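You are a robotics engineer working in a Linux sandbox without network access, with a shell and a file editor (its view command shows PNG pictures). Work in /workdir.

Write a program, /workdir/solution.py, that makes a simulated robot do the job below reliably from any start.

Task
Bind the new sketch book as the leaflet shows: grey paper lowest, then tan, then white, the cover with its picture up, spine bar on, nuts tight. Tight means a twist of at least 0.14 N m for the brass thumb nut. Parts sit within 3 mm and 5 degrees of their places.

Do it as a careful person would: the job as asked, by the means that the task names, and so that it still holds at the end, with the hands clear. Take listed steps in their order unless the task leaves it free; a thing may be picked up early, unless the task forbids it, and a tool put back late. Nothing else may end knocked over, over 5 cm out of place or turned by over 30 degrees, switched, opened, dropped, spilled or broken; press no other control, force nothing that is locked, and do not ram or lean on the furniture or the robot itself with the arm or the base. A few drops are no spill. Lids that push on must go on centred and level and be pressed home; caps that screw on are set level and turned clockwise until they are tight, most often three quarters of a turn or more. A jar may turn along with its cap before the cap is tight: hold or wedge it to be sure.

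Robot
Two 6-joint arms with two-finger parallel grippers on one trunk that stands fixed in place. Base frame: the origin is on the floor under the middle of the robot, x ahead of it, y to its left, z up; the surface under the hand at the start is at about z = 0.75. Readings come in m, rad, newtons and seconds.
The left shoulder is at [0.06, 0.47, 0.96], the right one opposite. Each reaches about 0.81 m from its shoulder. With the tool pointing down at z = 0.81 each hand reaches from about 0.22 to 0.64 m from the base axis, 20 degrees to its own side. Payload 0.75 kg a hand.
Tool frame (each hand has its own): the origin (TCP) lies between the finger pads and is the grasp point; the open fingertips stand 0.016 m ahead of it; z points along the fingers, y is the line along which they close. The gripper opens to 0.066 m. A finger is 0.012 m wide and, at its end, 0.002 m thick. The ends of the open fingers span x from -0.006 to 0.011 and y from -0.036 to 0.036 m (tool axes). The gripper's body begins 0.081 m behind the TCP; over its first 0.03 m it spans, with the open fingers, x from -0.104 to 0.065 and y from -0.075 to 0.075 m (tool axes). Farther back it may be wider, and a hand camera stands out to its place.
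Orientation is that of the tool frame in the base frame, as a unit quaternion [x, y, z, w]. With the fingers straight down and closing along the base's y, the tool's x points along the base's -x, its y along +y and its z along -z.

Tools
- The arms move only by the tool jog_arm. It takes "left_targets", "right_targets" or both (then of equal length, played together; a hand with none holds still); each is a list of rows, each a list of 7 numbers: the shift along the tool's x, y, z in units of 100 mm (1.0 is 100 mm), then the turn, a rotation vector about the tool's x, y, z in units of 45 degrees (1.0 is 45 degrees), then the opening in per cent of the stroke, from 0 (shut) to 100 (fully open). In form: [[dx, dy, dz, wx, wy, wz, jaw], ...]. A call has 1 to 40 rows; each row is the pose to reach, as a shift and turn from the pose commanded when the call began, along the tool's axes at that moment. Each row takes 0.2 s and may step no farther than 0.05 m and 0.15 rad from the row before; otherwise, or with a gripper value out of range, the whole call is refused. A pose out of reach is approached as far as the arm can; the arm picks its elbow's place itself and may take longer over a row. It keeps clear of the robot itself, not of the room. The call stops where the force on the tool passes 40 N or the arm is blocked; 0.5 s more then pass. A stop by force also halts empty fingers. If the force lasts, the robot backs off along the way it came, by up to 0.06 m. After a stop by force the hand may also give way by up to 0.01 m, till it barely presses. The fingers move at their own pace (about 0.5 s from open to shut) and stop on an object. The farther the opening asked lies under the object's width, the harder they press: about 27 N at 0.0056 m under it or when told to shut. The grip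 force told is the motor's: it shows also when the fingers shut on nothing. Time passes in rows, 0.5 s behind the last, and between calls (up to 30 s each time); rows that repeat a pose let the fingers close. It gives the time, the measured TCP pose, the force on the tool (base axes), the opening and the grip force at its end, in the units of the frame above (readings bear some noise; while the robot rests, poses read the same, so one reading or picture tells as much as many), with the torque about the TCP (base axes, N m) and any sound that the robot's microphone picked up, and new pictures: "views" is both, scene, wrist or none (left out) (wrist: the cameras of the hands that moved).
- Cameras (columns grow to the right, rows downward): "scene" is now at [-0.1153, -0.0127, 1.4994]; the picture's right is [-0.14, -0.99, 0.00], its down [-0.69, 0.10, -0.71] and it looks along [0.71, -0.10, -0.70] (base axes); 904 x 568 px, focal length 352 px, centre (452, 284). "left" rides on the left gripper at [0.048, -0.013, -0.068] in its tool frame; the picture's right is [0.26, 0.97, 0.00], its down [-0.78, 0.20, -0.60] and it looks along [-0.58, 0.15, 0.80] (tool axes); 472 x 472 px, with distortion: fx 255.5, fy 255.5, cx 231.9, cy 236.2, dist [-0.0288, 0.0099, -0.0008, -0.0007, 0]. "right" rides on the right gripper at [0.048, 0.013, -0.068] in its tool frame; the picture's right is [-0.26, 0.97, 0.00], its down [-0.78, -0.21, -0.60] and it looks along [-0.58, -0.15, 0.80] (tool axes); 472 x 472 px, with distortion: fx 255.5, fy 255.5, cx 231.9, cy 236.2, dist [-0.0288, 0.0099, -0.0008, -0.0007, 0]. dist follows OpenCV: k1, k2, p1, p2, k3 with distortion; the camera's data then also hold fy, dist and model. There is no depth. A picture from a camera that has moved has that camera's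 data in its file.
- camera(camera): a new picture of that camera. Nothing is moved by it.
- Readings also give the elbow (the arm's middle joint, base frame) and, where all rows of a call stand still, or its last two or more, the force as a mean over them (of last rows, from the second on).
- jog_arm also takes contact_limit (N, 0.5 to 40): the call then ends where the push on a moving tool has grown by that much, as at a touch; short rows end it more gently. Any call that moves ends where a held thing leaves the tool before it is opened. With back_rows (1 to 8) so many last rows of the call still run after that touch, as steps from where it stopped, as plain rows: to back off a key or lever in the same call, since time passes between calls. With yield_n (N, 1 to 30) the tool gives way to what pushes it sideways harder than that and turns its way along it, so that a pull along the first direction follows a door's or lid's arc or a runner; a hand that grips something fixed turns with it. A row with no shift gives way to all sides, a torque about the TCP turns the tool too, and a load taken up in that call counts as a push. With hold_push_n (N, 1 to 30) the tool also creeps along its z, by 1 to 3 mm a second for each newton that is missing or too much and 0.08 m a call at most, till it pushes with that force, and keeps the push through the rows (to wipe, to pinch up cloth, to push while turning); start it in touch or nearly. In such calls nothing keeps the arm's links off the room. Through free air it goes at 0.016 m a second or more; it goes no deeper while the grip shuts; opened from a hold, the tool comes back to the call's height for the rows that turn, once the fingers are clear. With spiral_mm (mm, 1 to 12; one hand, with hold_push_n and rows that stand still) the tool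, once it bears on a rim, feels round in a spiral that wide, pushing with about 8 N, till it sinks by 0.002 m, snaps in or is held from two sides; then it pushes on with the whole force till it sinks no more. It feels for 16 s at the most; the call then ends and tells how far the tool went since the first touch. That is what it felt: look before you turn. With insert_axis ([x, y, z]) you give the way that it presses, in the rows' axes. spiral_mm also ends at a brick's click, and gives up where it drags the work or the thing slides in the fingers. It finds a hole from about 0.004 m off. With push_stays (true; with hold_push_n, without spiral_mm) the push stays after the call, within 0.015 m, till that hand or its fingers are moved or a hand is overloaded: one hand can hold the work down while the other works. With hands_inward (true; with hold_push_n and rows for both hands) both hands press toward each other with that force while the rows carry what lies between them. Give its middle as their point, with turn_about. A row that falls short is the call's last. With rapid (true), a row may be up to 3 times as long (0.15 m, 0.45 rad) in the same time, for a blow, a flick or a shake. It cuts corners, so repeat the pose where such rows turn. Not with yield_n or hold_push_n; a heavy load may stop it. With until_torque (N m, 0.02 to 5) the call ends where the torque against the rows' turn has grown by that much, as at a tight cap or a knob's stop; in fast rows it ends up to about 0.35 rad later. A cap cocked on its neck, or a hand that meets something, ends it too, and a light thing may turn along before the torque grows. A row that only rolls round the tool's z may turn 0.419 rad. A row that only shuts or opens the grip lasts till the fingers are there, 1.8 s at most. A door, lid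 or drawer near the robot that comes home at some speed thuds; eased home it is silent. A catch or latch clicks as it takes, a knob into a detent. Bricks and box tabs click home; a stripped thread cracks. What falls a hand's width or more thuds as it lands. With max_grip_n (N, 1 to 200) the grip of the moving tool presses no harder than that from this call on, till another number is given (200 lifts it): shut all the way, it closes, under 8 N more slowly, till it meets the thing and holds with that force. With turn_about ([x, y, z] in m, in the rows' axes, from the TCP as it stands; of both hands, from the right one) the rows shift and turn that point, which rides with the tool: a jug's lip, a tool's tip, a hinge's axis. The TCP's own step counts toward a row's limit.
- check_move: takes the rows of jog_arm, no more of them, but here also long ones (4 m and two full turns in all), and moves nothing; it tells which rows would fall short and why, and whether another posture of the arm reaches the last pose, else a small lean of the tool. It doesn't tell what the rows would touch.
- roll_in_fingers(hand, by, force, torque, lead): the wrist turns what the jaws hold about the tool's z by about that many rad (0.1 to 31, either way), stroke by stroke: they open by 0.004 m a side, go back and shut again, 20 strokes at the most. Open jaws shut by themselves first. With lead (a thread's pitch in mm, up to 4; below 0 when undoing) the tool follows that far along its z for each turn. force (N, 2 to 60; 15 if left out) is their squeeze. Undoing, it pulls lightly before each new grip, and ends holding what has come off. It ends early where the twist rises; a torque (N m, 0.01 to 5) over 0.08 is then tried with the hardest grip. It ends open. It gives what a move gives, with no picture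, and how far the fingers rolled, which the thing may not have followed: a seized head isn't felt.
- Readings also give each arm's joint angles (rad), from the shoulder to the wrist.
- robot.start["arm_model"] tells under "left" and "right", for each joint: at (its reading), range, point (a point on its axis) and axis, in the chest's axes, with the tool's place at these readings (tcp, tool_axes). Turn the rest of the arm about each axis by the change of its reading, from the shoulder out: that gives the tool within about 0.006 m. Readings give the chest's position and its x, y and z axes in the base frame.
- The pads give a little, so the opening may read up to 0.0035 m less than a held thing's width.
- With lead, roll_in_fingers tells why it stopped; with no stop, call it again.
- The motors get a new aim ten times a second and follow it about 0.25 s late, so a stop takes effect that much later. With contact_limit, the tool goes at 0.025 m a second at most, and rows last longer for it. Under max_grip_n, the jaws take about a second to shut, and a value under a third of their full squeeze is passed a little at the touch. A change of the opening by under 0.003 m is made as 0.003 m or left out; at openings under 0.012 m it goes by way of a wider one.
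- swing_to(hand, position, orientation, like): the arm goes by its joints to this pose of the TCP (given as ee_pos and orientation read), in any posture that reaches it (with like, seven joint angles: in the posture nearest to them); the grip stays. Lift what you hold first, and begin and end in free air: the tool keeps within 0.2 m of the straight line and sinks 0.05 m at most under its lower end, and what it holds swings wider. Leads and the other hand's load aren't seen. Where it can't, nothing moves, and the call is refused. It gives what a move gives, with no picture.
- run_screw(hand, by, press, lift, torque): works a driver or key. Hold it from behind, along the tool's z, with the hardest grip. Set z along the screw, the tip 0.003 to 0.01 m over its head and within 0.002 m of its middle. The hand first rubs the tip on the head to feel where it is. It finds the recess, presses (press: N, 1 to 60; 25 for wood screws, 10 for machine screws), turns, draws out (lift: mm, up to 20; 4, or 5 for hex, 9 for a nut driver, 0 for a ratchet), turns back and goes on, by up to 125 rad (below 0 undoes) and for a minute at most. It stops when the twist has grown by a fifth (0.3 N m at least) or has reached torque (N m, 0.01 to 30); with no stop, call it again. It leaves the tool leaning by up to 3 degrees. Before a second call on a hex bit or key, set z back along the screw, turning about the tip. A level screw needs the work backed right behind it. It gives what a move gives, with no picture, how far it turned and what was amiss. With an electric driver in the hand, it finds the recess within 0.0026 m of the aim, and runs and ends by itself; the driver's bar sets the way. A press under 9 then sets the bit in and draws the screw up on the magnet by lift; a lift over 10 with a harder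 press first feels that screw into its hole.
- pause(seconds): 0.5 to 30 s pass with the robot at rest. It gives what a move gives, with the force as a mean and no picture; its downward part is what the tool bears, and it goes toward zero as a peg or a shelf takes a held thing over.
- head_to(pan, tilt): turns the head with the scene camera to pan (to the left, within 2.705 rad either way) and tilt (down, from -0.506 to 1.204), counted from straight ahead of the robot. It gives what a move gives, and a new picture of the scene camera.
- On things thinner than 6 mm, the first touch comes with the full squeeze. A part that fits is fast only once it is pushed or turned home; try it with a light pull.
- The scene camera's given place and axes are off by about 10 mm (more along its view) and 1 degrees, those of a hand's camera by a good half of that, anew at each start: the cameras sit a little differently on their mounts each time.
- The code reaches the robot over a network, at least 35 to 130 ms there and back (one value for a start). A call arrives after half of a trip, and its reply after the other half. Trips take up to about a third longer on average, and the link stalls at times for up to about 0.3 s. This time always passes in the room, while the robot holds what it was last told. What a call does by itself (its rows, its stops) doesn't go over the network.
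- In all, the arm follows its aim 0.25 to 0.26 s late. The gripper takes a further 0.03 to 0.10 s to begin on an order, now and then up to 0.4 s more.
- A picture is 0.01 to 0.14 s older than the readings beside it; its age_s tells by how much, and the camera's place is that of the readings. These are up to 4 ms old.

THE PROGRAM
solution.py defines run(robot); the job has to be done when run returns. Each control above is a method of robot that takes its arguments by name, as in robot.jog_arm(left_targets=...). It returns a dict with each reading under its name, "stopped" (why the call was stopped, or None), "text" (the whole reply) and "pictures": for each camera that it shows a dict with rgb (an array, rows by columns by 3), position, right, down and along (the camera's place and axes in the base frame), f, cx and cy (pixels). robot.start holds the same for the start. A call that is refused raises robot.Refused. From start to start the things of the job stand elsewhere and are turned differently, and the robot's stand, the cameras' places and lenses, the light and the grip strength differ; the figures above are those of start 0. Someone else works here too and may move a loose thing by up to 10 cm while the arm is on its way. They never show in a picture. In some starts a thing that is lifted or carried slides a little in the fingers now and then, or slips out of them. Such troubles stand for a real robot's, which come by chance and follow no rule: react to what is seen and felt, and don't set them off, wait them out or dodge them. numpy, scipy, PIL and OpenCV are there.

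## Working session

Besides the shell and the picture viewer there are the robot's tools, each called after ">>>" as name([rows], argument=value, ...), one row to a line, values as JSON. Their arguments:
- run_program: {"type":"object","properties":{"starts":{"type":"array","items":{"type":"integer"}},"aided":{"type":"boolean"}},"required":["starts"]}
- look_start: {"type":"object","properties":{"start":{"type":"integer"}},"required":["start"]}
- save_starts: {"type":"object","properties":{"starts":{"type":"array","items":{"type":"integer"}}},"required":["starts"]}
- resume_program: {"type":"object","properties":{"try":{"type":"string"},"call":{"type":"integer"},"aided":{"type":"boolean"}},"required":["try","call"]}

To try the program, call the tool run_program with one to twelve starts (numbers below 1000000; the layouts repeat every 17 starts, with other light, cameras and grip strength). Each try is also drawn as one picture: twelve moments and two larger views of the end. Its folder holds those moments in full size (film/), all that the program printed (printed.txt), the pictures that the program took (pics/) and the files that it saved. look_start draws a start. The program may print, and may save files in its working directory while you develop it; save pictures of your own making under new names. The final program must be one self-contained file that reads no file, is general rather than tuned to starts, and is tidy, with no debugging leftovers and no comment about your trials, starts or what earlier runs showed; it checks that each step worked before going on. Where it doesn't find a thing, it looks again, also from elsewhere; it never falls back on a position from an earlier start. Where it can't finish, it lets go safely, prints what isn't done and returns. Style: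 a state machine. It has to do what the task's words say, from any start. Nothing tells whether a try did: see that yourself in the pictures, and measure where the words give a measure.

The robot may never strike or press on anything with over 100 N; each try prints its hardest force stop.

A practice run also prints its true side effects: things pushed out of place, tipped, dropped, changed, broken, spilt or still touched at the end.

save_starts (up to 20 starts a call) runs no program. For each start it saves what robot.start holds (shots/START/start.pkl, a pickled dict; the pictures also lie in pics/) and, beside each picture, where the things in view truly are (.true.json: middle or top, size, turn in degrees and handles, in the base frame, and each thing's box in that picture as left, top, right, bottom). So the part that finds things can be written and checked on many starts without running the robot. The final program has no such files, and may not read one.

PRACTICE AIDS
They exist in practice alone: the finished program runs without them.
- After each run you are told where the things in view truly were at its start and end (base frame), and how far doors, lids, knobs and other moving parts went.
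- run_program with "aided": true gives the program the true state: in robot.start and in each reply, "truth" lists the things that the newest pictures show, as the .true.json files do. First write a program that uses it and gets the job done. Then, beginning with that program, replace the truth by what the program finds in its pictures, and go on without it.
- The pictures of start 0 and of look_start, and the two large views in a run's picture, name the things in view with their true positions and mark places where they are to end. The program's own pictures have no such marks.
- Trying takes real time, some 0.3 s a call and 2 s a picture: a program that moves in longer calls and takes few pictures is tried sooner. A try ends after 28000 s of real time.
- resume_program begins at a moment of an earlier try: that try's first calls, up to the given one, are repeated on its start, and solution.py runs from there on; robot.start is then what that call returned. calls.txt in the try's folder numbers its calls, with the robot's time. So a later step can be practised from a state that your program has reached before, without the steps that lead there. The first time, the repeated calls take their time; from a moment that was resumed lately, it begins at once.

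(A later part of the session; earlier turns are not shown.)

```bash
cd /workdir && cat src/g_job.py
```

```text
# ------------------------------------------------------------------ the job

TABLE_HEIGHT = 0.75
WATCH = shifted(0.005, 0.085, 0.14) @ turned(Z, -90) @ turned(Y, -15) @ DOWN
THREAD_TILT = 9
TRAVEL_Z = 0.11
SWEEP = 2.7
LOOKOUTS = ((-0.13, 0.20, 0.22, 0), (0, 0.22, 0.22, 0), (-0.02, 0.11, 0.15, -40), (-0.08, 0.36, 0.22, 0),
            (-0.12, 0.06, 0.22, -60), (0.08, 0.32, 0.20, -20), (0.06, 0.10, 0.17, -70), (-0.05, 0.30, 0.25, 90))
CLEARINGS = ((-0.09, 0.24), (-0.08, 0.17), (-0.02, 0.255), (0.06, 0.24))
NUT_OPENING, STROKE_OPENING, BAR_OPENING = 0.034, 0.030, 0.042
NUT_WIDTH, NUT_ON_TIP, GRIP_Z, HOVER = 0.0195, 0.0643, 0.058, 0.022


class Job:
    """The state machine. Each state is a method that returns the next one."""

    def __init__(self, robot):
        self.link = Link(robot)
        self.left, self.right = Hand(self.link, "left"), Hand(self.link, "right")
        self.book = np.eye(4)      # the back cover's pose
        self.rack = {}             # plates that stand in the rack: name -> pose
        self.stack = [BACK_COVER]  # the book's parts so far, lowest first, in the book's frame
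        self.held = None           # the tool's pose in the frame of what it holds
        self.nut = None            # the pose of the nut that is being worked with
        self.spots = []            # where loose nuts were last seen
        self.free_posts = list(POST_X)
        self.post = None           # the post whose nut is being screwed on

    # ---- what is where

    @property
    def part(self):
        return PARTS[len(self.stack) - 1]

    @property
    def stack_z(self):
        return BACK_Z + sum(part.size[2] for part in PARTS[:len(self.stack) - 1])

    @property
    def carrier(self):
        return self.right if len(self.stack) <= len(PLATES) else self.left

    def tips(self):
        return posts(max(self.stack_z, TIP_Z - 0.012), TIP_Z - 0.0005, self.free_posts)

    def picture(self):
        """The cover's picture, once the cover lies on the book."""
        return [PICTURE.at(cover.place @ inv(COVER.solid.place)) for cover in self.stack[len(PLATES):len(PLATES) + 1]]

    def surface(self):
        """What shows of the book from above and doesn't swivel on the posts unseen."""
        return self.stack[-1:] + self.tips() + (self.tight_nuts() if len(self.stack) > len(PARTS) else self.picture())

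    def tight_nuts(self):
        return [solid.at(shifted(x, POST_Y, self.stack_z + 0.006)) for x in POST_X if x not in self.free_posts + [self.post] for solid in NUT]

    def on_post(self, x, height):
        return self.book @ shifted(x, POST_Y, height)

    def over_nut(self, nut, tips):
        """The left tool's pose round a nut with its tips at a height, leaning as far as the arm's reach needs."""
        head = apply(nut, [0, 0, 0.002])
        for pitch in range(30):
            T = (pose(head) @ turned(Z, self.left.outwards(head)) @ turned(Y, -pitch) @ DOWN
                 @ shifted(z=head[2] - tips - 0.016 - 0.0001 * pitch))
            if self.left.stretch(T) < REACH:
                break
        return T

    def rack_solids(self, but=None):
        return [part.solid.at(self.rack[part.name]) for part in PLATES if part.name in self.rack and part is not but]

    def loose(self, but=None):
        return placed(self.book, self.stack + self.picture() + posts(BACK_Z, TIP_Z - 0.001) + self.tight_nuts()) + self.rack_solids(but)

    def scenery(self, but=None):
        return BOARD + SURROUNDINGS + self.loose(but)

    def bearings(self, hand, samples=600, extra=(), landmarks=()):
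        """A picture from the hand, which also corrects the hand's idea of where it is."""
        view = hand.look()
        view.placed = hand.learn_place(view, BOARD + placed(self.book, self.surface()) + list(landmarks),
                                       SURROUNDINGS + self.loose() + list(extra), samples)
        return view

    def find_book(self, view, extra=(), play=1.0):
        """Measures the book's pose by its top and its posts. But for some play, the jig lets it slide along y only."""
        others = BOARD + SURROUNDINGS + self.rack_solids() + placed(self.book, self.stack[:-1]) + list(extra)
        fits = []
        for doubt, samples in ((0.002, 600), (0.015, 3000)):
            fits.append(find(view, self.surface(), others, self.book, adjoint(shifted(0, POST_Y))
                             @ spread([0.001 * play, doubt, 0], [0, 0, 0.5 * play]), samples))
            if fits[-1].share > 0.6:
                break
        fit = max(fits, key=lambda fit: fit.merit)
        if fit.share > 0.3:
            self.book = fit.place
        say('book', tw(self.book), round(fit.share, 2))

    def find_posts(self, view, extra=()):
        others = BOARD + SURROUNDINGS + placed(self.book, self.stack) + list(extra)
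        fit = find(view, self.tips(), others, self.book,
                   adjoint(shifted(0, POST_Y)) @ spread([0.0007, 0.001, 0], [0, 0, 0.4]), 300, 3)
        if fit.share > 0.4:
            self.book = fit.place
        say('posts', tw(self.book), fit.share)

    # ---- states

    def survey(self):
        for hand, side in ((self.left, 1), (self.right, -1)):
            up = hand.tool
            up[2, 3] = max(up[2, 3], 1.06)
            hand.move(up, shifted(0.32, 0.58 * side, 1.06) @ DOWN, opening=STROKE)
        self.link.call("head_to", pan=0.0, tilt=0.9)
        view = self.link.view("scene")
        guess = shifted(0.475, 0, TABLE_HEIGHT - TABLE_Z)
        seen = find(view, BOARD + [BACK_COVER], placed(guess, SURROUNDINGS), guess,
                    spread([0.05, 0.07, 0.01], [1, 1, 4]), 8000, 3).place
        p = view.pose[:3, 3] + rot(np.cross(seen[:3, 2], Z)) @ (seen[:3, 3] - view.pose[:3, 3])
        board = level(pose(p, seen[:3, :3]), TABLE_HEIGHT - TABLE_Z)
        self.rack = {part.name: part.in_rack(y) for part, y in zip((WHITE, GREY, COVER, TAN), SLOTS_Y)}
        for hand in (self.left, self.right):
            hand.board = board
            hand.learn_seat(hand.look(), [block((-2, 2), (-2, 2), (-0.1, TABLE_Z), (150, 150, 150))])
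        for hand, T in ((self.right, shifted(-0.14, -0.14, 0.28) @ turned(Y, -15)),
                        (self.right, shifted(-0.12, -0.12, 0.28) @ turned(Z, 50) @ turned(Y, -10)),
                        (self.right, shifted(-0.14, -0.27, 0.28)),
                        (self.left, shifted(-0.13, 0.20, 0.22)),
                        (self.left, shifted(0, 0.22, 0.22)),
                        (self.left, shifted(-0.02, 0.11, 0.15) @ turned(Z, -40))):
            hand.move(hand.within_reach(T @ DOWN))
            self.bearings(hand, 4000)
        self.left.move(WATCH)
        self.left.settle(WATCH, 0.003)
        self.bearings(self.left)
        return self.take_plate

    def take_plate(self):
        hand, part = self.right, self.part
        width, length, thickness = part.size
        way = rot(Z * -65 * DEG) @ Y
        hold = pose((0.020 - width / 2, 0.032 - part.hole_y - length / 2, thickness / 2), np.c_[np.cross(Z, way), Z, way])
        before = self.rack[part.name] @ hold @ shifted(z=-0.06)
        hand.jaw = 45
        hand.drive([hand.solve(shifted(z=0.10) @ before, WRIST_UP)])
        hand.move(before)
        hand.settle(before, 0.003)
        view = self.bearings(hand, 2000, landmarks=self.rack_solids())
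        fit = find(view, [part.solid], self.scenery(but=part), self.rack[part.name],
                   spread([0.002, 0.002, 0.003], [1, 0.7, 0.7]))
        if fit.share < 0.4:
            raise Trouble(f"the {part.name} isn't seen in the rack")
        grasp = fit.place @ hold
        hand.move(grasp, step=0.015)
        hand.settle(grasp, 0.002)
        hand.grip(0)
        say('width', hand.width, self.link.now['right_finger_force'])
        if not thickness - 0.003 < hand.width < thickness + 0.002:
            raise Trouble(f"the {part.name} isn't between the fingers")
        self.held = inv(fit.place) @ hand.tool
        del self.rack[part.name]
        hand.move(shifted(z=0.04) @ grasp, step=0.01)
        hand.move(shifted(z=0.215) @ grasp, step=0.025)
        return self.carry_plate

    def watch_plate(self, wide=False):
        """The held plate's pose as the left hand's camera sees it."""
        hand, solid = self.carrier, self.part.solid
        view = self.bearings(self.left, 600 * (hand is self.left),
                             placed(hand.tool, Finger.pair(hand.width) + [solid.at(inv(self.held))]))
        guess, fingers = hand.tool @ inv(self.held), placed(hand.tool, Finger.pair(hand.width))
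        searches = [(spread(0.002, 1), 600), (adjoint(self.held) @ spread([0.012, 0.003, 0.012], [2.5, 8, 2.5]), 12000)]
        for sigma, samples in searches[wide:]:
            fit = find(view, [solid], self.scenery() + fingers, guess, sigma, samples)
            if fit.share > 0.6:
                self.held = inv(fit.place) @ hand.tool
                if wide: say('in hand', tw(inv(guess) @ fit.place), (self.held[:3, 3] * 1000).round(1))
                return fit.place
            wide = True
        raise Trouble(f"the {self.part.name} isn't seen in the hand")

    def carry_plate(self):
        self.find_book(self.bearings(self.left))
        self.right.move(shifted(-0.01, -0.12, 0.23) @ turned(X, -70) @ self.held,
                        shifted(0, 0, 0.11) @ turned(X, -40) @ self.held, step=0.025)
        self.watch_plate(wide=True)
        self.right.move(shifted(0, 0.05, 0.085) @ turned(X, -15) @ self.held, step=0.015)
        return self.thread_plate

    def thread_plate(self):
        hand = self.carrier

        def over_posts(z):
            return self.book @ shifted(0, POST_Y, TIP_Z + z) @ turned(X, 0 if self.part is BAR else -THREAD_TILT)

        aim = 0.005
        for _ in range(20):
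            T = self.watch_plate()
            holes = apply(inv(self.book) @ T, [[x, 0, 0] for x in POST_X]) - [[x, POST_Y, TIP_Z] for x in POST_X]
            miss, high = norm(holes[:, :2], axis=1).max(), holes[:, 2].max()
            say('holes', (holes * 1000).round(1).tolist(), 'tilt', round(lean(T), 1), 'aim', round(aim * 1000, 1))
            if high < -0.005:
                return self.release_bar if self.part is BAR else self.release_plate
            if miss < 0.0015 or high < -0.002:
                aim = max(high - 0.005, -0.009)
            else:
                aim = 0.004 if miss > 0.003 else min(max(high, 0.001), 0.003)
            hand.move(over_posts(aim) @ self.held, step=0.01)
        raise Trouble(f"the {self.part.name} doesn't go onto the posts")

    def release_plate(self):
        hand, part = self.right, self.part
        hand.grip(np.clip(2 * (hand.tool[2, 3] - self.stack_z - 0.02), 0.02, STROKE), rows=4)
        self.left.look().rgb
        out = shifted(x=-0.055, z=0.003) @ hand.tool
        hand.move(out, step=0.008)
        hand.move(shifted(-0.01, 0, 0.05) @ out, shifted(-0.01, 0, 0.22) @ out @ turned(Z, -45))
        seat = self.book @ shifted(0, POST_Y, self.stack_z)
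        view = self.bearings(self.left, 0, [part.solid.at(seat)])
        self.find_posts(view, [part.solid.at(seat)])
        seat = self.book @ shifted(0, POST_Y, self.stack_z)
        fit = find(view, [part.solid], self.scenery(), seat, spread([0.001, 0.002, 0.004], [2, 2, 1]))
        say('seated', tw(inv(seat) @ fit.place))
        fit = find(view, [part.solid], self.scenery(), seat, spread([0.0007, 0.0007, 0], [0, 0, 0.7]), 0)
        say('seated', tw(inv(seat) @ fit.place))
        self.stack.append(part.solid.at(inv(self.book) @ fit.place))
        self.held = None
        return self.take_bar if self.part is BAR else self.take_plate

    # ---- the left hand's work from above

    def travel(self, T):
        """Takes the left hand to T by way of a height at which it clears the book."""
        hand = self.left
        if hand.tool[2, 3] < TRAVEL_Z - 0.01:
            hand.move(shifted(z=TRAVEL_Z - hand.tool[2, 3]) @ hand.tool, step=0.025)
        hand.swing(shifted(z=max(0, TRAVEL_Z - T[2, 3])) @ T)
        if T[2, 3] < TRAVEL_Z:
            hand.move(T, step=0.025)

    def lookouts(self):
        """Pictures of the board from one place after another."""
        for x, y, z, way in LOOKOUTS:
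            self.left.jaw = 100
            self.travel(self.left.within_reach(shifted(x, y, z) @ turned(Z, way) @ DOWN))
            yield self.bearings(self.left, 2000)

    def obstacles(self, but=None):
        others = [p for p in self.spots if but is None or norm(p[:2] - but[:2]) > 0.015]
        return self.scenery() + [Solid(pose(p), (0.022, 0.022, 0.022), BRASS, True) for p in others]

    def choose(self, options, width, what, but=None):
        """The cheapest of (cost, pose) options at which the left hand has room, also on its way down."""
        obstacles = self.obstacles(but)
        for _, T in sorted(options, key=lambda option: option[0]):
            if all(self.left.fits(U, obstacles, width) for U in (T, T @ shifted(z=-0.035), shifted(z=0.035) @ T)):
                return T
        raise Trouble(f"the hand has no room to {what}")

    def take_bar(self):
        hand = self.left
        self.right.go([np.r_[0.2, self.right.angles[1:]]])
        bar = None
        for view in self.lookouts():
            self.spots, bar = spot_nuts(view, self.scenery()), spot_bar(view, self.scenery())
            if bar is not None:
                break
        else:
            raise Trouble("the spine bar isn't found")
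        options = []
        for end, pitch in itertools.product((0, 180), range(-35, 30, 5)):
            hold = turned(Z, end) @ turned(Y, pitch) @ DOWN @ shifted(-0.004, 0, -0.014)
            over_posts = self.book @ shifted(0, POST_Y, TIP_Z + 0.02) @ turned(Z, -end) @ hold
            if hand.stretch(over_posts) < REACH:
                T = self.off_ground(bar @ hold, BAR_OPENING)
                options.append((abs(pitch + 10) + abs(heading(bar @ turned(Z, end))), T))
        grasp = self.choose(options, BAR_OPENING, "take the spine bar")
        hand.jaw = BAR_OPENING / STROKE * 100
        self.travel(grasp @ shifted(z=-0.035))
        fit = find(self.bearings(hand, 1500, [BAR.solid.at(bar)]), [BAR.solid], self.scenery(), bar, spread([0.002, 0.002, 0.001], 1))
        say('bar', tw(bar), tw(fit.place), fit.share)
        grasp = fit.place @ inv(bar) @ grasp
        bar = fit.place
        hand.move(grasp, step=0.015)
        hand.settle(grasp, 0.0015)
        hand.grip(0)
        say('width', hand.width)
        if abs(hand.width - BAR.size[1]) > 0.005:
            raise Trouble("the spine bar isn't between the fingers")
        if (inv(bar) @ hand.tool)[0, 0] > 0:
            bar = bar @ turned(Z, 180)
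        self.held = inv(bar) @ hand.tool
        return self.carry_bar

    def off_ground(self, T, width, gap=0.002):
        """The pose T, raised as far as the fingertips need to stay off what is under them."""
        tips = apply(T, np.vstack([finger.corners[:2] for w in (width, 0.02) for finger in Finger.pair(w)]))
        return shifted(z=max(0, (ground(self.scenery(), tips[:, :2]) + gap - tips[:, 2]).max())) @ T

    def carry_bar(self):
        self.travel(self.book @ shifted(0, POST_Y, TIP_Z + 0.015) @ self.held)
        self.watch_plate(wide=True)
        return self.thread_plate

    def release_bar(self):
        hand = self.left
        seat = self.book @ shifted(0, POST_Y, self.stack_z)
        hand.move(shifted(z=0.004) @ seat @ self.held, step=0.005)
        hand.grip(BAR_OPENING)
        hand.move(hand.tool @ shifted(z=-0.05), step=0.02)
        view = self.bearings(hand, 600, [BAR.solid.at(seat)])
        self.find_posts(view, [BAR.solid.at(seat)])
        seat = self.book @ shifted(0, POST_Y, self.stack_z)
        fit = find(view, [BAR.solid], self.scenery(), seat, spread([0.001, 0.002, 0.004], [2, 2, 1]))
        say('seated', tw(inv(seat) @ fit.place), fit.share)
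        fit = find(view, [BAR.solid], self.scenery(), seat, spread([0.0007, 0.0007, 0], [0, 0, 0.7]), 0)
        self.stack.append(BAR.solid.at(inv(self.book) @ fit.place))
        self.held = None
        return self.find_nuts

    def find_nuts(self):
        self.spots = []
        for view in self.lookouts():
            self.spots += [p for p in spot_nuts(view, self.scenery()) if all(norm(p - q) > 0.02 for q in self.spots)]
            if len(self.spots) >= len(self.free_posts):
                break
        say('spots', np.round(self.spots, 3).tolist())
        if not self.spots:
            raise Trouble("no loose nut is found")
        self.spots.sort(key=lambda p: self.left.stretch(pose(p) @ DOWN))
        return self.study_nut

    def study_nut(self):
        hand, sights = self.left, []
        hand.jaw = 100
        for side in (-1, 1):
            spot = self.spots[0]
            way = hand.outwards(spot)
            options = [(abs(turn - 55 * side) + 1000 * height + 0.5 * abs(pitch),
                        pose(spot) @ turned(Z, way + turn) @ turned(Y, pitch) @ DOWN @ shifted(0.035, 0, -height))
                       for turn in range(-120, 121, 15) for height in (0.05, 0.07, 0.09) for pitch in (0, -10, -20, -30)]
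            self.travel(self.choose(options, STROKE, "look at a nut", spot))
            view = self.bearings(hand, 1500)
            near = [p for p in spot_nuts(view, self.scenery()) if norm(p[:2] - spot[:2]) < 0.025]
            if not near:
                return self.find_nuts
            self.spots[0] = near[0]
            sights.append((view, near[0]))
        self.nut = resting_nut(sights, self.scenery())
        return self.study_nut if self.nut is None else self.take_nut

    def nut_grasps(self):
        """Grasps of the nut, cheapest where it needs the least turning before it can go on the farthest free post."""
        wanted = -lean(self.over_nut(self.on_post(max(self.free_posts), NUT_ON_TIP + HOVER), NUT_ON_TIP + HOVER) @ DOWN)
        tilt, head = lean(self.nut), apply(self.nut, [0, 0, 0.002])
        outwards, top = self.left.outwards(head), math.atan2(self.nut[1, 2], self.nut[0, 2]) / DEG
        ways = [(top, tilt), (top + 180, -tilt)] if 10 < tilt < 170 else [(outwards + turn, tilt) for turn in range(-165, 166, 15)]
        for (way, tilt), pitch in itertools.product(ways, range(-40, 39, 2)):
            cost = 0.03 * abs((way - outwards + 180) % 360 - 180)
            if abs(tilt) < 10:
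                cost += abs(pitch - wanted) + 10 * (pitch > wanted + 0.5)
            else:
                cost += 2 * max(0, abs(pitch - tilt) - 39) + 0.1 * max(abs(pitch), abs(pitch - tilt)) + 3 * (pitch < -20)
            yield cost, pose(head) @ turned(Z, way) @ turned(Y, pitch) @ DOWN @ shifted(-0.003, 0, -0.012)

    def take_nut(self):
        hand = self.left
        options = ((cost, self.off_ground(T, NUT_OPENING)) for cost, T in self.nut_grasps())
        grasp = self.choose(options, NUT_OPENING, "take a nut", self.nut[:3, 3])
        hand.jaw = NUT_OPENING / STROKE * 100
        self.travel(grasp @ shifted(z=-0.03))
        hold = inv(self.nut) @ grasp
        for back in (0.008, 0):
            fit = find_nut(self.bearings(hand, 1000), self.scenery(), self.nut, samples=300)
            say('nut', tw(inv(self.nut) @ fit.place), round(fit.share, 2), 'hand', tw(inv(hold) @ inv(fit.place) @ hand.tool))
            if fit.share < 0.45:
                return self.find_nuts
            self.nut = fit.place
            hand.move(self.nut @ hold @ shifted(z=-back), step=0.012)
        hand.settle(self.nut @ hold, 0.0013, 5)
        hand.grip(0)
        say('width', hand.width)
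        if abs(hand.width - NUT_WIDTH) > 0.003:
            raise Trouble("the nut isn't between the fingers")
        fit = find_nut(self.bearings(hand, 600), self.scenery(), self.nut, samples=300)
        self.held = inv(fit.place) @ hand.tool
        say('in hand', tw(inv(hold) @ self.held), (inv(self.held)[:3, 3] * 1000).round(1), round(fit.share, 2))
        del self.spots[0]
        return self.carry_nut if lean(self.nut) < 10 else self.right_nut

    def right_nut(self):
        """Sets the nut down in the open, as nearly upright as the wrist can turn it."""
        hand, options = self.left, []
        for (x, y), turn, pitch in itertools.product(CLEARINGS, range(-150, 151, 30), range(-40, 39, 2)):
            spot = np.array([x, y, 0])
            T = pose(spot) @ turned(Z, hand.outwards(spot) + turn) @ turned(Y, pitch) @ DOWN @ shifted(z=-0.012)
            nut = T @ inv(self.held)
            lowest = min(solid.at(nut).lowest() for solid in NUT)
            crowded = any(norm(p[:2] - spot[:2]) < 0.06 for p in self.spots)
            cost = lean(nut) + 0.03 * abs(turn) + 2 * CLEARINGS.index((x, y)) + 100 * crowded
            options.append((cost, shifted(z=0.0005 - lowest) @ T))
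        options = [(cost, self.off_ground(T, NUT_OPENING)) for cost, T in sorted(options, key=lambda option: option[0])[:200]]
        T = self.choose(options, NUT_OPENING, "set a nut down")
        self.travel(shifted(z=0.025) @ T)
        self.bearings(hand, 1000, placed(hand.tool @ inv(self.held), NUT))
        hand.move(shifted(z=0.005) @ T, step=0.01)
        hand.settle(T, 0.0015, 5)
        nut = hand.tool @ inv(self.held)
        say('set down', tw(nut), 'lean', lean(nut))
        hand.grip(NUT_OPENING)
        self.held = None
        hand.move(hand.tool @ shifted(z=-0.03), step=0.012)
        self.spots.insert(0, nut[:3, 3])
        return self.study_nut

    def carry_nut(self):
        hand = self.left
        hold = turned(Z, -heading(self.held @ DOWN)) @ self.held
        for x, turn in itertools.product(sorted(self.free_posts, reverse=True), (0, 150)):
            place = apply(self.book, [x, POST_Y, NUT_ON_TIP + HOVER])
            way = turned(Z, hand.outwards(place) + turn - heading(self.book))
            T = self.on_post(x, NUT_ON_TIP + HOVER) @ way @ hold
            if hand.stretch(T) < REACH + 0.004 and hand.solve(T) is not None:
                self.post, self.held = x, way @ hold
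                self.travel(T)
                return self.seat_nut
        return self.right_nut

    def watch_held_nut(self):
        """A picture and the held nut's pose in it."""
        hand = self.left
        view = self.bearings(hand, 400, placed(hand.tool @ inv(self.held), NUT))
        guess = hand.tool @ inv(self.held)
        fit = find(view, NUT, self.scenery(), guess, spread([0.0015, 0.0015, 0.001], 0), 300, 3)
        say('   slid', tw(inv(guess) @ fit.place), round(fit.share, 2))
        if abs(hand.width - NUT_WIDTH) > 0.003 or fit.share < 0.4:
            raise Trouble("the nut has slipped in the fingers")
        self.held = inv(fit.place) @ hand.tool
        return view, fit.place

    def seat_nut(self):
        hand = self.left
        view, nut = self.watch_held_nut()
        self.find_posts(view, placed(nut, NUT))
        aim = 0.008
        for _ in range(10):
            hand.move(self.on_post(self.post, NUT_ON_TIP + aim) @ self.held, step=0.008)
            miss = (inv(self.on_post(self.post, NUT_ON_TIP)) @ self.watch_held_nut()[1])[:3, 3]
            say('nut-post', (miss * 1000).round(1), 'aim', aim * 1000, self.link.now['left_wrist_force'])
            if aim < 0 and miss[2] < 0.0012 and norm(miss[:2]) < 0.002:
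                self.nut, self.held, self.strokes = self.on_post(self.post, NUT_ON_TIP), None, 0
                self.free_posts.remove(self.post)
                self.leave_nut()
                return self.turn_nut
            aim = -0.002 if norm(miss[:2]) < (0.004 if miss[2] < 0.003 else 0.0015) else 0.008
        raise Trouble("the nut doesn't go onto its post")

    def watch_screwed_nut(self):
        """Measures where the book lies, and the nut on its post."""
        hand = self.left
        view = hand.look()
        say('placed', hand.learn_place(view, BOARD, SURROUNDINGS + self.loose() + placed(self.nut, NUT), 400))
        self.find_book(view, placed(self.nut, NUT), play=0)
        guess = self.on_post(self.post, self.nut[2, 3])
        fit = find(view, NUT, self.scenery(), guess, spread([0.0015, 0.0015, 0.001], 0), 600, 3)
        say('nut on post', (fit.place[:3, 3] * 1000).round(1), round(fit.share, 2))
        if fit.share < 0.4:
            raise Trouble("the nut isn't seen on its post")
        self.nut = fit.place

    def leave_nut(self):
        self.left.grip(STROKE_OPENING, 2)
        self.left.move(self.left.tool @ shifted(z=self.left.tool[2, 3] - 0.085), step=0.012)

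    def grip_nut(self, roll, opening, inside):
        """Turns back to a roll and takes the nut on the post again, so far inside the pads."""
        hand = self.left
        T = self.over_nut(self.nut, 0.070)
        if lean(inv(T) @ hand.tool) > 2:
            hand.swing(T)
        hand.roll(roll - hand.angles[5])
        self.watch_screwed_nut()
        T = self.over_nut(self.nut, GRIP_Z)
        hand.lower(shifted(y=0.0007) @ T @ turned(Z, heading(inv(T) @ hand.tool)) @ shifted(-inside), 0.0015)
        self.report('low')
        hand.grip(opening, 2)
        hand.bear_down()
        self.report('shut')

    def holds_nut(self):
        return abs(self.left.width - NUT_WIDTH) < 0.002 and self.link.now["left_finger_force"] > 3

    def report(self, what):
        h, n = self.left, self.link.now
        say('  ', what, 'tip', ((inv(self.on_post(self.post, 0)) @ h.tool @ shifted(z=0.016))[:3, 3] * 1000).round(1), 'lean %.1f' % lean(h.tool @ DOWN),
            'j6 %.2f' % h.angles[5], 'w %.1f' % (h.width * 1000), n['left_finger_force'], 'F', n['left_wrist_force'], 'T', n['left_torque'])

    def turn_nut(self):
        self.grip_nut(-SWEEP, NUT_WIDTH - 0.0027, 0.001)
        snug = self.holds_nut() and self.left.roll(2 * SWEEP, 0.3, until_torque=0.07) and self.holds_nut()
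        self.report('rolled')
        self.leave_nut()
        self.strokes += 1
        if self.strokes > 25:
            raise Trouble("the nut doesn't run down its post")
        return self.tighten_nut if snug or self.strokes > 7 else self.turn_nut

    def tighten_nut(self):
        self.grip_nut(-0.45, NUT_WIDTH - 0.007, 0.003)
        tight = self.holds_nut() and self.left.roll(0.9, 0.05, until_torque=0.18) and self.holds_nut()
        self.report('tightened')
        twist = np.dot(self.link.now["left_torque"], -self.left.tool[:3, 2])
        self.leave_nut()
        if not tight:
            return self.turn_nut if twist < 0.1 else self.tighten_nut
        self.watch_screwed_nut()
        self.post = None
        return self.find_nuts if self.free_posts else None
```

```bash
cd /workdir && cat src/c_vision.py src/f_search.py
```

```text
# ------------------------------------------------------------------ vision
# Things are found by fitting the edges of their models to a picture.

OPPONENT = np.array([[1 / 3, 1 / 3, 1 / 3], [2.0, -2.0, 0], [0.6, 0.6, -1.2]], np.float32)
SHADING = np.array([45, 8, 8])      # how much of a step in these three may be due to light alone


@dataclass
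class Solid:
    """A box, or a cylinder along its z, with round holes along its z."""
    place: np.ndarray
    size: tuple
    colour: tuple
    round: bool = False
    holes: tuple = ()

    def at(self, T):
        return Solid(T @ self.place, self.size, self.colour, self.round, self.holes)

    def hit(self, rays):
        """Depth at which rays from the origin meet the solid, and the face's normal."""
        R, half = self.place[:3, :3], np.array(self.size) / 2
        eye, d = -self.place[:3, 3] @ R, rays @ R + 1e-12
        a, b = (-half - eye) / d, (half - eye) / d
        enter, leave = np.minimum(a, b), np.maximum(a, b)
        if self.round:
            dd, de = (d[:, :2] ** 2).sum(1), d[:, :2] @ eye[:2]
            square = de ** 2 - dd * (eye[:2] @ eye[:2] - half[0] ** 2)
            root = np.sqrt(np.abs(square)) * np.sign(square)
            enter[:, :2], leave[:, :2] = ((-de - root) / dd)[:, None], ((-de + root) / dd)[:, None]
        depth = enter.max(1)
        depth[(depth > leave.min(1)) | (depth < 0)] = np.inf
        return depth, R.T[enter.argmax(1)]

    def distance(self, points):
        """How far points lie outside the solid's box."""
        beyond = np.abs(apply(inv(self.place), points)) - np.array(self.size) / 2
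        return norm(np.maximum(beyond, 0), axis=1) + np.minimum(beyond.max(1), 0)

    def lowest(self):
        """The height of a cylinder's lowest point."""
        return self.place[2, 3] - (self.size[0] * norm(self.place[2, :2]) + self.size[2] * abs(self.place[2, 2])) / 2

    def outline(self, eye, step=0.0007):
        """Points along the edges that an eye may see, their directions, and which are rims of holes."""
        half = np.array(self.size) / 2
        eye = apply(inv(self.place), eye)
        lines, rings = [], [(x, y, math.copysign(half[2], eye[2]), r, True) for x, y, r in self.holes]
        if self.round:
            rings += [(0, 0, z, half[0], False) for z in (-half[2], half[2])]
            wide = math.acos(min(1, half[0] / (norm(eye[:2]) + 1e-9)))
            for a in math.atan2(eye[1], eye[0]) + np.array([-wide, wide]):
                lines.append((half * [math.cos(a), math.sin(a), 0], 2))
        else:
            for k in range(3):
                for signs in ((1, 1), (1, -1), (-1, 1), (-1, -1)):
                    middle = half * np.insert(signs, k, 0)
                    if ((eye - middle) * middle > 0).any():
                        lines.append((middle, k))
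        points, ways, rims = [], [], []
        for middle, k in lines:
            s = np.arange(step - half[k], half[k], step)
            points.append(middle + s[:, None] * np.eye(3)[k])
            ways.append(np.tile(np.eye(3)[k] * step, (len(s), 1)))
            rims.append(np.zeros(len(s), bool))
        for x, y, z, r, rim in rings:
            a = np.arange(0, 2 * math.pi, step / r)
            points.append(np.c_[x + r * np.cos(a), y + r * np.sin(a), 0 * a + z])
            ways.append(np.c_[-np.sin(a), np.cos(a), 0 * a] * step)
            rims.append(np.full(len(a), rim))
        if not points:
            return np.zeros((0, 3)), np.zeros((0, 3)), np.zeros(0, bool)
        return apply(self.place, np.vstack(points)), np.vstack(ways) @ self.place[:3, :3].T, np.concatenate(rims)


def block(x, y, z, colour):
    """An upright box between pairs of limits."""
    limits = np.array([x, y, z], float)
    return Solid(pose(limits.mean(1)), tuple(np.abs(limits[:, 1] - limits[:, 0])), colour)


def placed(T, solids):
    return [s.at(T) for s in solids]


def cast(solids, rays, up):
    """Depth, colour and light for rays from the origin. Side faces get less light."""
    depth, light = np.full(len(rays), np.inf), np.ones(len(rays))
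    colour = np.full((len(rays), 3), np.nan)
    for solid in solids:
        d, normal = solid.hit(rays)
        near = d < depth
        depth[near], colour[near], light[near] = d[near], solid.colour, 0.8 + 0.2 * np.abs(normal[near] @ up)
    return depth, colour, light


def ground(solids, places):
    """The height of the highest solid at each place (x, y); -inf where there is none."""
    places = np.reshape(places, (-1, 2))
    rays = np.c_[places / 1000, np.full(len(places), -1.0)]
    return 1000 - cast(placed(shifted(z=-1000), solids), rays, Z)[0]


class View:
    """A picture with its lens and the camera's pose. `mask` marks what the hand's own fingers hide."""

    def __init__(self, picture):
        self.rgb = np.asarray(picture["rgb"])
        self.focal = np.array([picture["f"], picture.get("fy", picture["f"])])
        self.centre = np.array([picture["cx"], picture["cy"]], float)
        self.dist = np.array(picture.get("dist", np.zeros(5)), float)
        self.pose = pose(picture["position"], upright(np.c_[picture["right"], picture["down"], picture["along"]]))
        self.mask = np.zeros(self.rgb.shape[:2], np.uint8)
        self._blurred = {}

    def project(self, points):
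        z = np.maximum(points[..., 2], 1e-4)
        x, y = points[..., 0] / z, points[..., 1] / z
        k1, k2, p1, p2, k3 = self.dist
        r = np.minimum(x * x + y * y, 3)
        g = 1 + r * (k1 + r * (k2 + r * k3))
        return np.stack([x * g + 2 * p1 * x * y + p2 * (r + 2 * x * x),
                         y * g + p1 * (r + 2 * y * y) + 2 * p2 * x * y], -1) * self.focal + self.centre

    def rays(self, pixels):
        pixels = np.asarray(pixels, float)
        rays = np.concatenate([(pixels - self.centre) / self.focal, np.ones(pixels.shape[:-1] + (1,))], -1)
        for _ in range(3):
            rays[..., :2] += (pixels - self.project(rays)) / self.focal
        return rays

    def shows(self, pixels, margin=4):
        limit = np.array(self.mask.shape[::-1]) - 1
        u = np.clip(np.rint(pixels), 0, limit).astype(int)
        return ((pixels > margin) & (pixels < limit - margin)).all(-1) & (self.mask[u[..., 1], u[..., 0]] == 0)

    def colours(self, pixels, blur=0.7):
        """Brightness and two colour differences at pixels."""
        if blur not in self._blurred:
            self._blurred[blur] = cv2.GaussianBlur(self.rgb.astype(np.float32) @ OPPONENT.T, (0, 0), blur)
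        grid = pixels.reshape(len(pixels), -1, 2).astype(np.float32)
        values = cv2.remap(self._blurred[blur], grid, None, cv2.INTER_LINEAR, borderMode=cv2.BORDER_REPLICATE)
        return values.reshape(pixels.shape[:-1] + (3,))


class Edges:
    """The edges that a model at T (in the camera's frame) should show among other solids."""

    def __init__(self, view, T, model, others, spacing, reach=1.5):
        self.view = view
        parts = [solid.outline(inv(T)[:3, 3]) for solid in model]
        points, ways, rims = (np.concatenate(column) for column in zip(*parts))
        owner = np.concatenate([np.full(len(part[0]), k) for k, part in enumerate(parts)])
        seen = apply(T, points)
        pixels = view.project(seen)
        along = view.project(apply(T, points + ways)) - pixels
        inside = view.shows(pixels) & (seen[:, 2] > 0.01)
        dense = np.where(rims | np.array([solid.round for solid in model])[owner], 2.5, 1.0)
        keep = np.flatnonzero(np.diff(np.floor(np.cumsum(norm(along, axis=1) * inside * dense) / spacing), prepend=0))
        seen, pixels, normals = seen[keep], pixels[keep], unit(along[keep]) @ [[0, 1], [-1, 0]]
        rays = np.vstack([seen / seen[:, 2:], view.rays(pixels + reach * normals), view.rays(pixels - reach * normals)])
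        depth, colour, light = cast(placed(T, model) + list(others), rays, view.pose[2, :3])
        colour, light = colour.reshape(3, -1, 3), light.reshape(3, -1, 1)
        contrast = (colour[1] * light[1] - colour[2] * light[2]) @ OPPONENT.T
        contrast = np.nan_to_num(contrast - np.clip(contrast, -SHADING, SHADING)) * ~rims[keep, None]
        good = (depth[:len(keep)] > seen[:, 2] - 0.0005) & ((colour[1] != colour[2]).any(1) | rims[keep])
        self.points, self.normals, self.contrast = points[keep][good], normals[good], contrast[good]
        self.owner, self.rims = owner[keep][good], rims[keep][good]
        self.sure = norm(self.contrast, axis=1)
        self.weight = np.where(self.rims, 1.0, np.clip(self.sure / 40, 0.35, 1))

    def response(self, steps):
        """How far steps in colour across the edges go the way that is expected, if one is."""
        shape = (-1,) + (1,) * (steps.ndim - 2)
        signed, any_way = (steps * unit(self.contrast).reshape(shape + (3,))).sum(-1), 0.7 * norm(steps, axis=-1)
        return np.where(self.sure.reshape(shape) > 12, np.maximum(signed, np.minimum(2 * signed, any_way)), any_way)

    def score(self, T, twists, reach):
        """How well the picture agrees with the model moved by each of many twists."""
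        R = T[:3, :3] @ Rotation.from_rotvec(twists[:, 3:]).as_matrix()
        seen = np.einsum("hij,nj->nhi", R, self.points, optimize=True) + apply(T, twists[:, :3])
        pixels = self.view.project(seen.astype(np.float32))
        side = reach * self.normals[:, None]
        steps = self.view.colours(pixels + side, reach / 2) - self.view.colours(pixels - side, reach / 2)
        agreement = np.clip(self.response(steps) / (20 + 0.5 * self.sure[:, None]), -0.5, 1)
        return self.weight @ (agreement * self.view.shows(pixels, 0)) / self.weight.sum()

    def measure(self, T, reach):
        """Where the picture has each edge, within `reach` pixels across it, and how strongly."""
        pixels = self.view.project(apply(T, self.points))
        offsets = np.arange(-reach - 1, reach + 1.01, 0.5)
        across = pixels[:, None] + offsets[:, None] * self.normals[:, None]
        along = (self.normals @ [[0, 1], [-1, 0]])[:, None] * np.where(self.rims, 0.3, 1.2)[:, None, None]
        profile = sum(self.view.colours(across + k * along) for k in (-1, 0, 1)) / 3
        slope = self.response(profile[:, 2:] - profile[:, :-2])
        a, b, c, offsets = slope[:, :-2], slope[:, 1:-1], slope[:, 2:], offsets[2:-2]
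        merit = np.maximum(b, 0) * (b > a) * (b >= c) * np.exp(-0.5 * (offsets / reach) ** 2)
        best = np.arange(len(pixels)), merit.argmax(1)
        offset = offsets[best[1]] + 0.25 * (a - c)[best] / np.minimum((a - 2 * b + c)[best], -1e-6)
        return pixels + offset[:, None] * self.normals, b[best] * (merit[best] > 0)

    def misfit(self, T, found):
        return ((self.view.project(apply(T, self.points)) - found) * self.normals).sum(1)

    def slopes(self, T):
        """Change of each edge's place across itself for a twist in the model's frame."""
        seen = apply(T, self.points)
        base = self.view.project(seen)
        g = np.stack([((self.view.project(seen + 1e-6 * axis) - base) * self.normals).sum(1) / 1e-6
                      for axis in T[:3, :3].T], 1)
        return np.c_[g, np.cross(self.points, g)]


@dataclass
class Fit:
    place: np.ndarray          # of the model, in the camera's frame
    share: float = 0.0         # of the expected edges that were found
    count: int = 0
    cost: float = 0.0          # squared distance from the guess, in standard deviations
    information: np.ndarray = field(default_factory=lambda: np.zeros((6, 6)))

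    @property
    def merit(self):
        return self.share * min(1.0, self.count / 25) - 0.003 * self.cost


def refine(view, model, others, guess, sigma, z, reaches, spacing):
    """Draws the model's edges onto those of the picture. Its pose is guess @ twist(sigma @ z)."""
    fit = Fit(guess)
    for step, reach in enumerate(reaches):
        T = guess @ from_twist(sigma @ z)
        if step % 2 == 0:
            edges = Edges(view, T, model, others, spacing)
            if len(edges.points) < 8:
                return fit, z
        found, strength = edges.measure(T, reach)
        trust = np.clip((strength - 2) / 8, 0, 1)
        for _ in range(3):
            back = np.eye(6)
            back[:3, :3] = rot(sigma[3:] @ z).T
            misfit, slopes = edges.misfit(T, found), edges.slopes(T)
            weight = trust / (1 + (misfit / (0.4 * reach)) ** 2) ** 2
            J = slopes @ back @ sigma
            z = z - np.linalg.solve(J.T @ (J * weight[:, None]) + np.eye(len(z)), J.T @ (weight * misfit) + z)
            T = guess @ from_twist(sigma @ z)
        good = trust * (np.abs(edges.misfit(T, found)) < 0.9)
        fit = Fit(T, np.average(good, weights=edges.weight), int(good.sum()), z @ z, slopes.T @ (slopes * weight[:, None]))
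    return fit, z


def distinct(z, count, apart):
    """The first few of ranked hypotheses that differ from each other."""
    chosen = []
    while len(z) and len(chosen) < count:
        chosen.append(z[0])
        z = z[norm((z - z[0]) @ apart.T, axis=1) > 1]
    return np.array(chosen)


def locate(view, model, others, guess, sigma, samples=1500, spacing=5):
    """Finds a model near a guess of its pose in the camera's frame; sigma spans the doubt about it."""
    rng = np.random.default_rng(0)
    best = np.zeros((1, sigma.shape[1]))
    starts = list(best)
    if samples:
        z = 1.2 * rng.normal(size=(samples, sigma.shape[1]))
        for reach, scatter in ((6, 0.3), (4, 0.15), (3, 0.08), (2, 0.0)):
            T = guess @ from_twist(sigma @ best[0] * (reach < 4))
            edges = Edges(view, T, model, others, 3 * spacing, min(reach, 3))
            if len(edges.points) < 5:
                break
            score = edges.score(guess, z @ sigma.T, reach) - 0.003 * (z * z).sum(1)
            pixels = np.linalg.qr(edges.slopes(T) @ sigma / math.sqrt(len(edges.points)), mode="r")
            best = distinct(z[np.argsort(-score)], max(10, samples // 200) if scatter else 4, pixels / max(reach, 3))
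            z = np.vstack([best, best[rng.integers(len(best), size=samples // 2)]
                           + scatter * rng.normal(size=(samples // 2, sigma.shape[1]))])
        starts += list(best[:4])
    trials = [refine(view, model, others, guess, sigma, z, (5, 4, 3, 2), 2 * spacing) for z in starts]
    z = max(trials, key=lambda trial: trial[0].merit)[1]
    return refine(view, model, others, guess, sigma, z, (3, 2, 2, 2), spacing)[0]


def find(view, model, scenery, guess, sigma, samples=600, spacing=5):
    """As locate, with all poses in the frame that the camera's pose is given in."""
    back = inv(view.pose)
    fit = locate(view, model, placed(back, scenery), back @ guess, sigma, samples, spacing)
    fit.place = view.pose @ fit.place
    return fit


# ------------------------------------------------------------------ searching

class Plan:
    """The work area as a picture shows it, redrawn from above at some height over whatever lies there."""
    CELL = 0.003
    PLACES = np.stack(np.meshgrid(np.arange(-0.21, 0.30, CELL), np.arange(-0.15, 0.52, CELL), indexing="ij"), -1)

    def __init__(self, view, scenery, height):
        z = np.maximum(ground([solid for solid in scenery if solid is not LEAFLET], self.PLACES), TABLE_Z)
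        self.points = np.dstack([self.PLACES, z.reshape(self.PLACES.shape[:2]) + height])
        seen = apply(inv(view.pose), self.points)
        pixels = view.project(seen)
        self.shown = view.shows(pixels) & (seen[..., 2] > 0.02)
        depth, behind, _ = cast(placed(inv(view.pose), scenery), seen[self.shown], Z)
        rgb = view.colours(pixels, 1.0) @ inv(OPPONENT.T)
        wood = rgb[self.shown][(behind == WOOD).all(1)]
        self.shown[self.shown] = depth > 1
        self.rgb = rgb * (WOOD / np.median(wood, 0) if len(wood) > 100 else 1)

    def tint(self, weights, low, high):
        """From 0 to 1 as a mix of red, green and blue grows from low to high, whatever the brightness."""
        return np.clip((self.rgb @ weights / (self.rgb.sum(2) + 15) - low) / (high - low), 0, 1) * self.shown

    def match(self, likeness, length, width, degrees=0):
        """How well a patch of this size, with nothing alike around it, fits at each cell."""
        reach = np.arange(-30, 31) * self.CELL
        local = np.stack(np.meshgrid(reach, reach, indexing="ij"), -1) @ turned(Z, degrees)[:2, :2]
        beyond = (np.abs(local) - [length / 2, width / 2]).max(2)
        inside, around = beyond < 0, (beyond > 0.006) & (beyond < 0.015)
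        return cv2.filter2D(likeness, -1, inside / inside.sum() - around / around.sum(), borderType=cv2.BORDER_CONSTANT)


def spot_nuts(view, scenery):
    """Where a picture shows brass things of a nut's size."""
    plan = Plan(view, scenery, 0.007)
    brass = plan.tint([0, 1, -1], 0.11, 0.19)
    count, labels = cv2.connectedComponents((plan.match(brass, 0.016, 0.016) > 0.55).astype(np.uint8))
    spots = [plan.points[labels == k].mean(0) for k in range(1, count)]
    return [np.average(plan.points, (0, 1), (brass * (norm(plan.PLACES - p[:2], axis=2) < 0.018))[..., None].repeat(3, 2))
            for p in spots]


def spot_bar(view, scenery):
    """The bar's pose as a picture shows it, or None."""
    plan = Plan(view, scenery, 0.008)
    walnut = plan.tint([1, -1, 0], 0.055, 0.09) * (plan.rgb.sum(2) < 0.8 * sum(WOOD)) * (plan.points[..., 2] < 0.025)
    ways = range(-90, 90, 6)
    scores = np.array([plan.match(walnut, *BAR.size[:2], degrees) for degrees in ways])
    way, *cell = np.unravel_index(scores.argmax(), scores.shape)
    if scores.max() < 0.4:
        return None
    guess = shifted(*plan.PLACES[tuple(cell)]) @ turned(Z, ways[way])
    under = ground(BOARD + [TABLE], apply(guess, np.outer(np.linspace(-0.06, 0.06, 25), X))[:, :2]).max()
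    fit = find(view, [BAR.solid], scenery, shifted(z=under) @ guess, spread([0.008, 0.005, 0.002], [1, 2, 3]), 2000)
    return fit.place if fit.share > 0.5 else None


def find_nut(view, scenery, guess, doubt=0.002, degrees=0, samples=0):
    """Fits a nut that may have shifted and turned on what it lies on."""
    sigma = adjoint(pose(R=guess[:3, :3].T)) @ spread([doubt, doubt, 0.0007], [0, 0, degrees])
    return find(view, NUT, scenery, guess, sigma, samples, 3)


def shows_hole(view, T):
    """Whether the underside of a nut at T is dark in its middle."""
    a = np.arange(0, 2 * math.pi, 0.5)
    middle, ring = (view.colours(view.project(apply(inv(view.pose) @ T, np.c_[r * np.cos(a), r * np.sin(a), 0 * a - 0.006])))
                    for r in (0.001, 0.005))
    return np.median(middle[:, 0]) < 0.72 * np.percentile(ring[:, 0], 30)


def resting_nut(sights, scenery):
    """A nut's pose from two sights of it, each a picture and a spot; None where they disagree."""
    eyes = np.array([view.pose[:3, 3] for view, _ in sights])
    rays = unit(np.array([spot for _, spot in sights]) - eyes)
    nearest = eyes + np.linalg.lstsq((rays * [[1], [-1]]).T, eyes[1] - eyes[0], rcond=None)[0][:, None] * rays
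    middle = nearest.mean(0)
    floors = ground(scenery, middle[:2] + 0.004 * np.array([[0, 0], [1, 0], [-1, 0], [0, 1], [0, -1]]))
    floor = floors[np.abs(middle[2] - 0.008 - floors).argmin()]
    if norm(nearest[0] - nearest[1]) > 0.005 or abs(middle[2] - 0.008 - floor) > 0.012:
        return None
    options = []
    for tilt, height in NUT_RESTS.items():
        starts = eyes + rays * (floor + height - eyes[:, 2:]) / rays[:, 2:]
        for way in range(0, 360, 30) if tilt % 180 else [0]:
            fits = [find_nut(view, scenery, shifted(*p) @ turned(Z, way) @ turned(Y, tilt), 0.002, 10 * bool(tilt % 180))
                    for (view, _), p in zip(sights, starts)]
            merit = np.mean([fit.merit for fit in fits]) + 0.03 * (tilt == 0)
            if tilt == 180:
                merit += 0.3 * np.mean([shows_hole(view, fit.place) for (view, _), fit in zip(sights, fits)]) - 0.1
            options.append((merit, pose(np.mean([fit.place[:3, 3] for fit in fits], 0),
                                        upright(sum(fit.place[:3, :3] for fit in fits)))))
    merit, T = max(options, key=lambda option: option[0])
    say('rest', {t: round(max(m for m, U in options if abs(lean(U) - t) < 3), 2) for t in NUT_RESTS}, (T[:3, 3] * 1000).round(1), T[:3, 2].round(2), 'tri', (middle * 1000).round(1))
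    return T if merit > 0.45 else None


def read_rack(view, scenery):
    """Which plate stands in which slot, by the colours of their near edges: name -> pose. None if that isn't plain."""
    colours = []
    for y in SLOTS_Y:
        fit, part = max(((find(view, [part.solid], scenery, part.in_rack(y), RACK_PLAY, 300), part) for part in PLATES),
                        key=lambda pair: pair[0].merit)
        edge = np.linspace([-part.size[0] / 2, -0.16, part.size[2] / 2], [-part.size[0] / 2, -0.04, part.size[2] / 2], 30)
        pixels = view.project(apply(inv(view.pose) @ fit.place, edge))
        if fit.share < 0.3 or view.shows(pixels).sum() < 5:
            return None
        colours.append(np.median(view.colours(pixels)[view.shows(pixels)], 0))
        say('slot', part.name, round(fit.share, 2), colours[-1].round(), view.shows(pixels).sum())
    brightness, _, yellow = np.array(colours).T
    tan = np.argmax(yellow / (brightness + 30))
    cover, grey, white = (slot for slot in np.argsort(brightness) if slot != tan)
    if brightness[white] < 1.15 * brightness[grey] or brightness[grey] < 1.3 * brightness[cover]:
        return None
    return {part.name: part.in_rack(SLOTS_Y[slot]) for part, slot in zip(PLATES, (grey, tan, white, cover))}


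def shows_picture(view, cover):
    """Whether the cover at a pose has its light picture on the side that is seen."""
    grid = np.stack(np.meshgrid(np.linspace(-0.025, 0.025, 7), np.linspace(-0.004, 0.004, 3), [0.003]), -1).reshape(-1, 3)
    picture, margin = (np.median(view.colours(view.project(apply(inv(view.pose) @ cover @ shifted(y=y), grid)))[:, 0])
                       for y in (-0.06, -0.025))
    say('picture', picture, margin)
    return picture > 1.5 * margin
```

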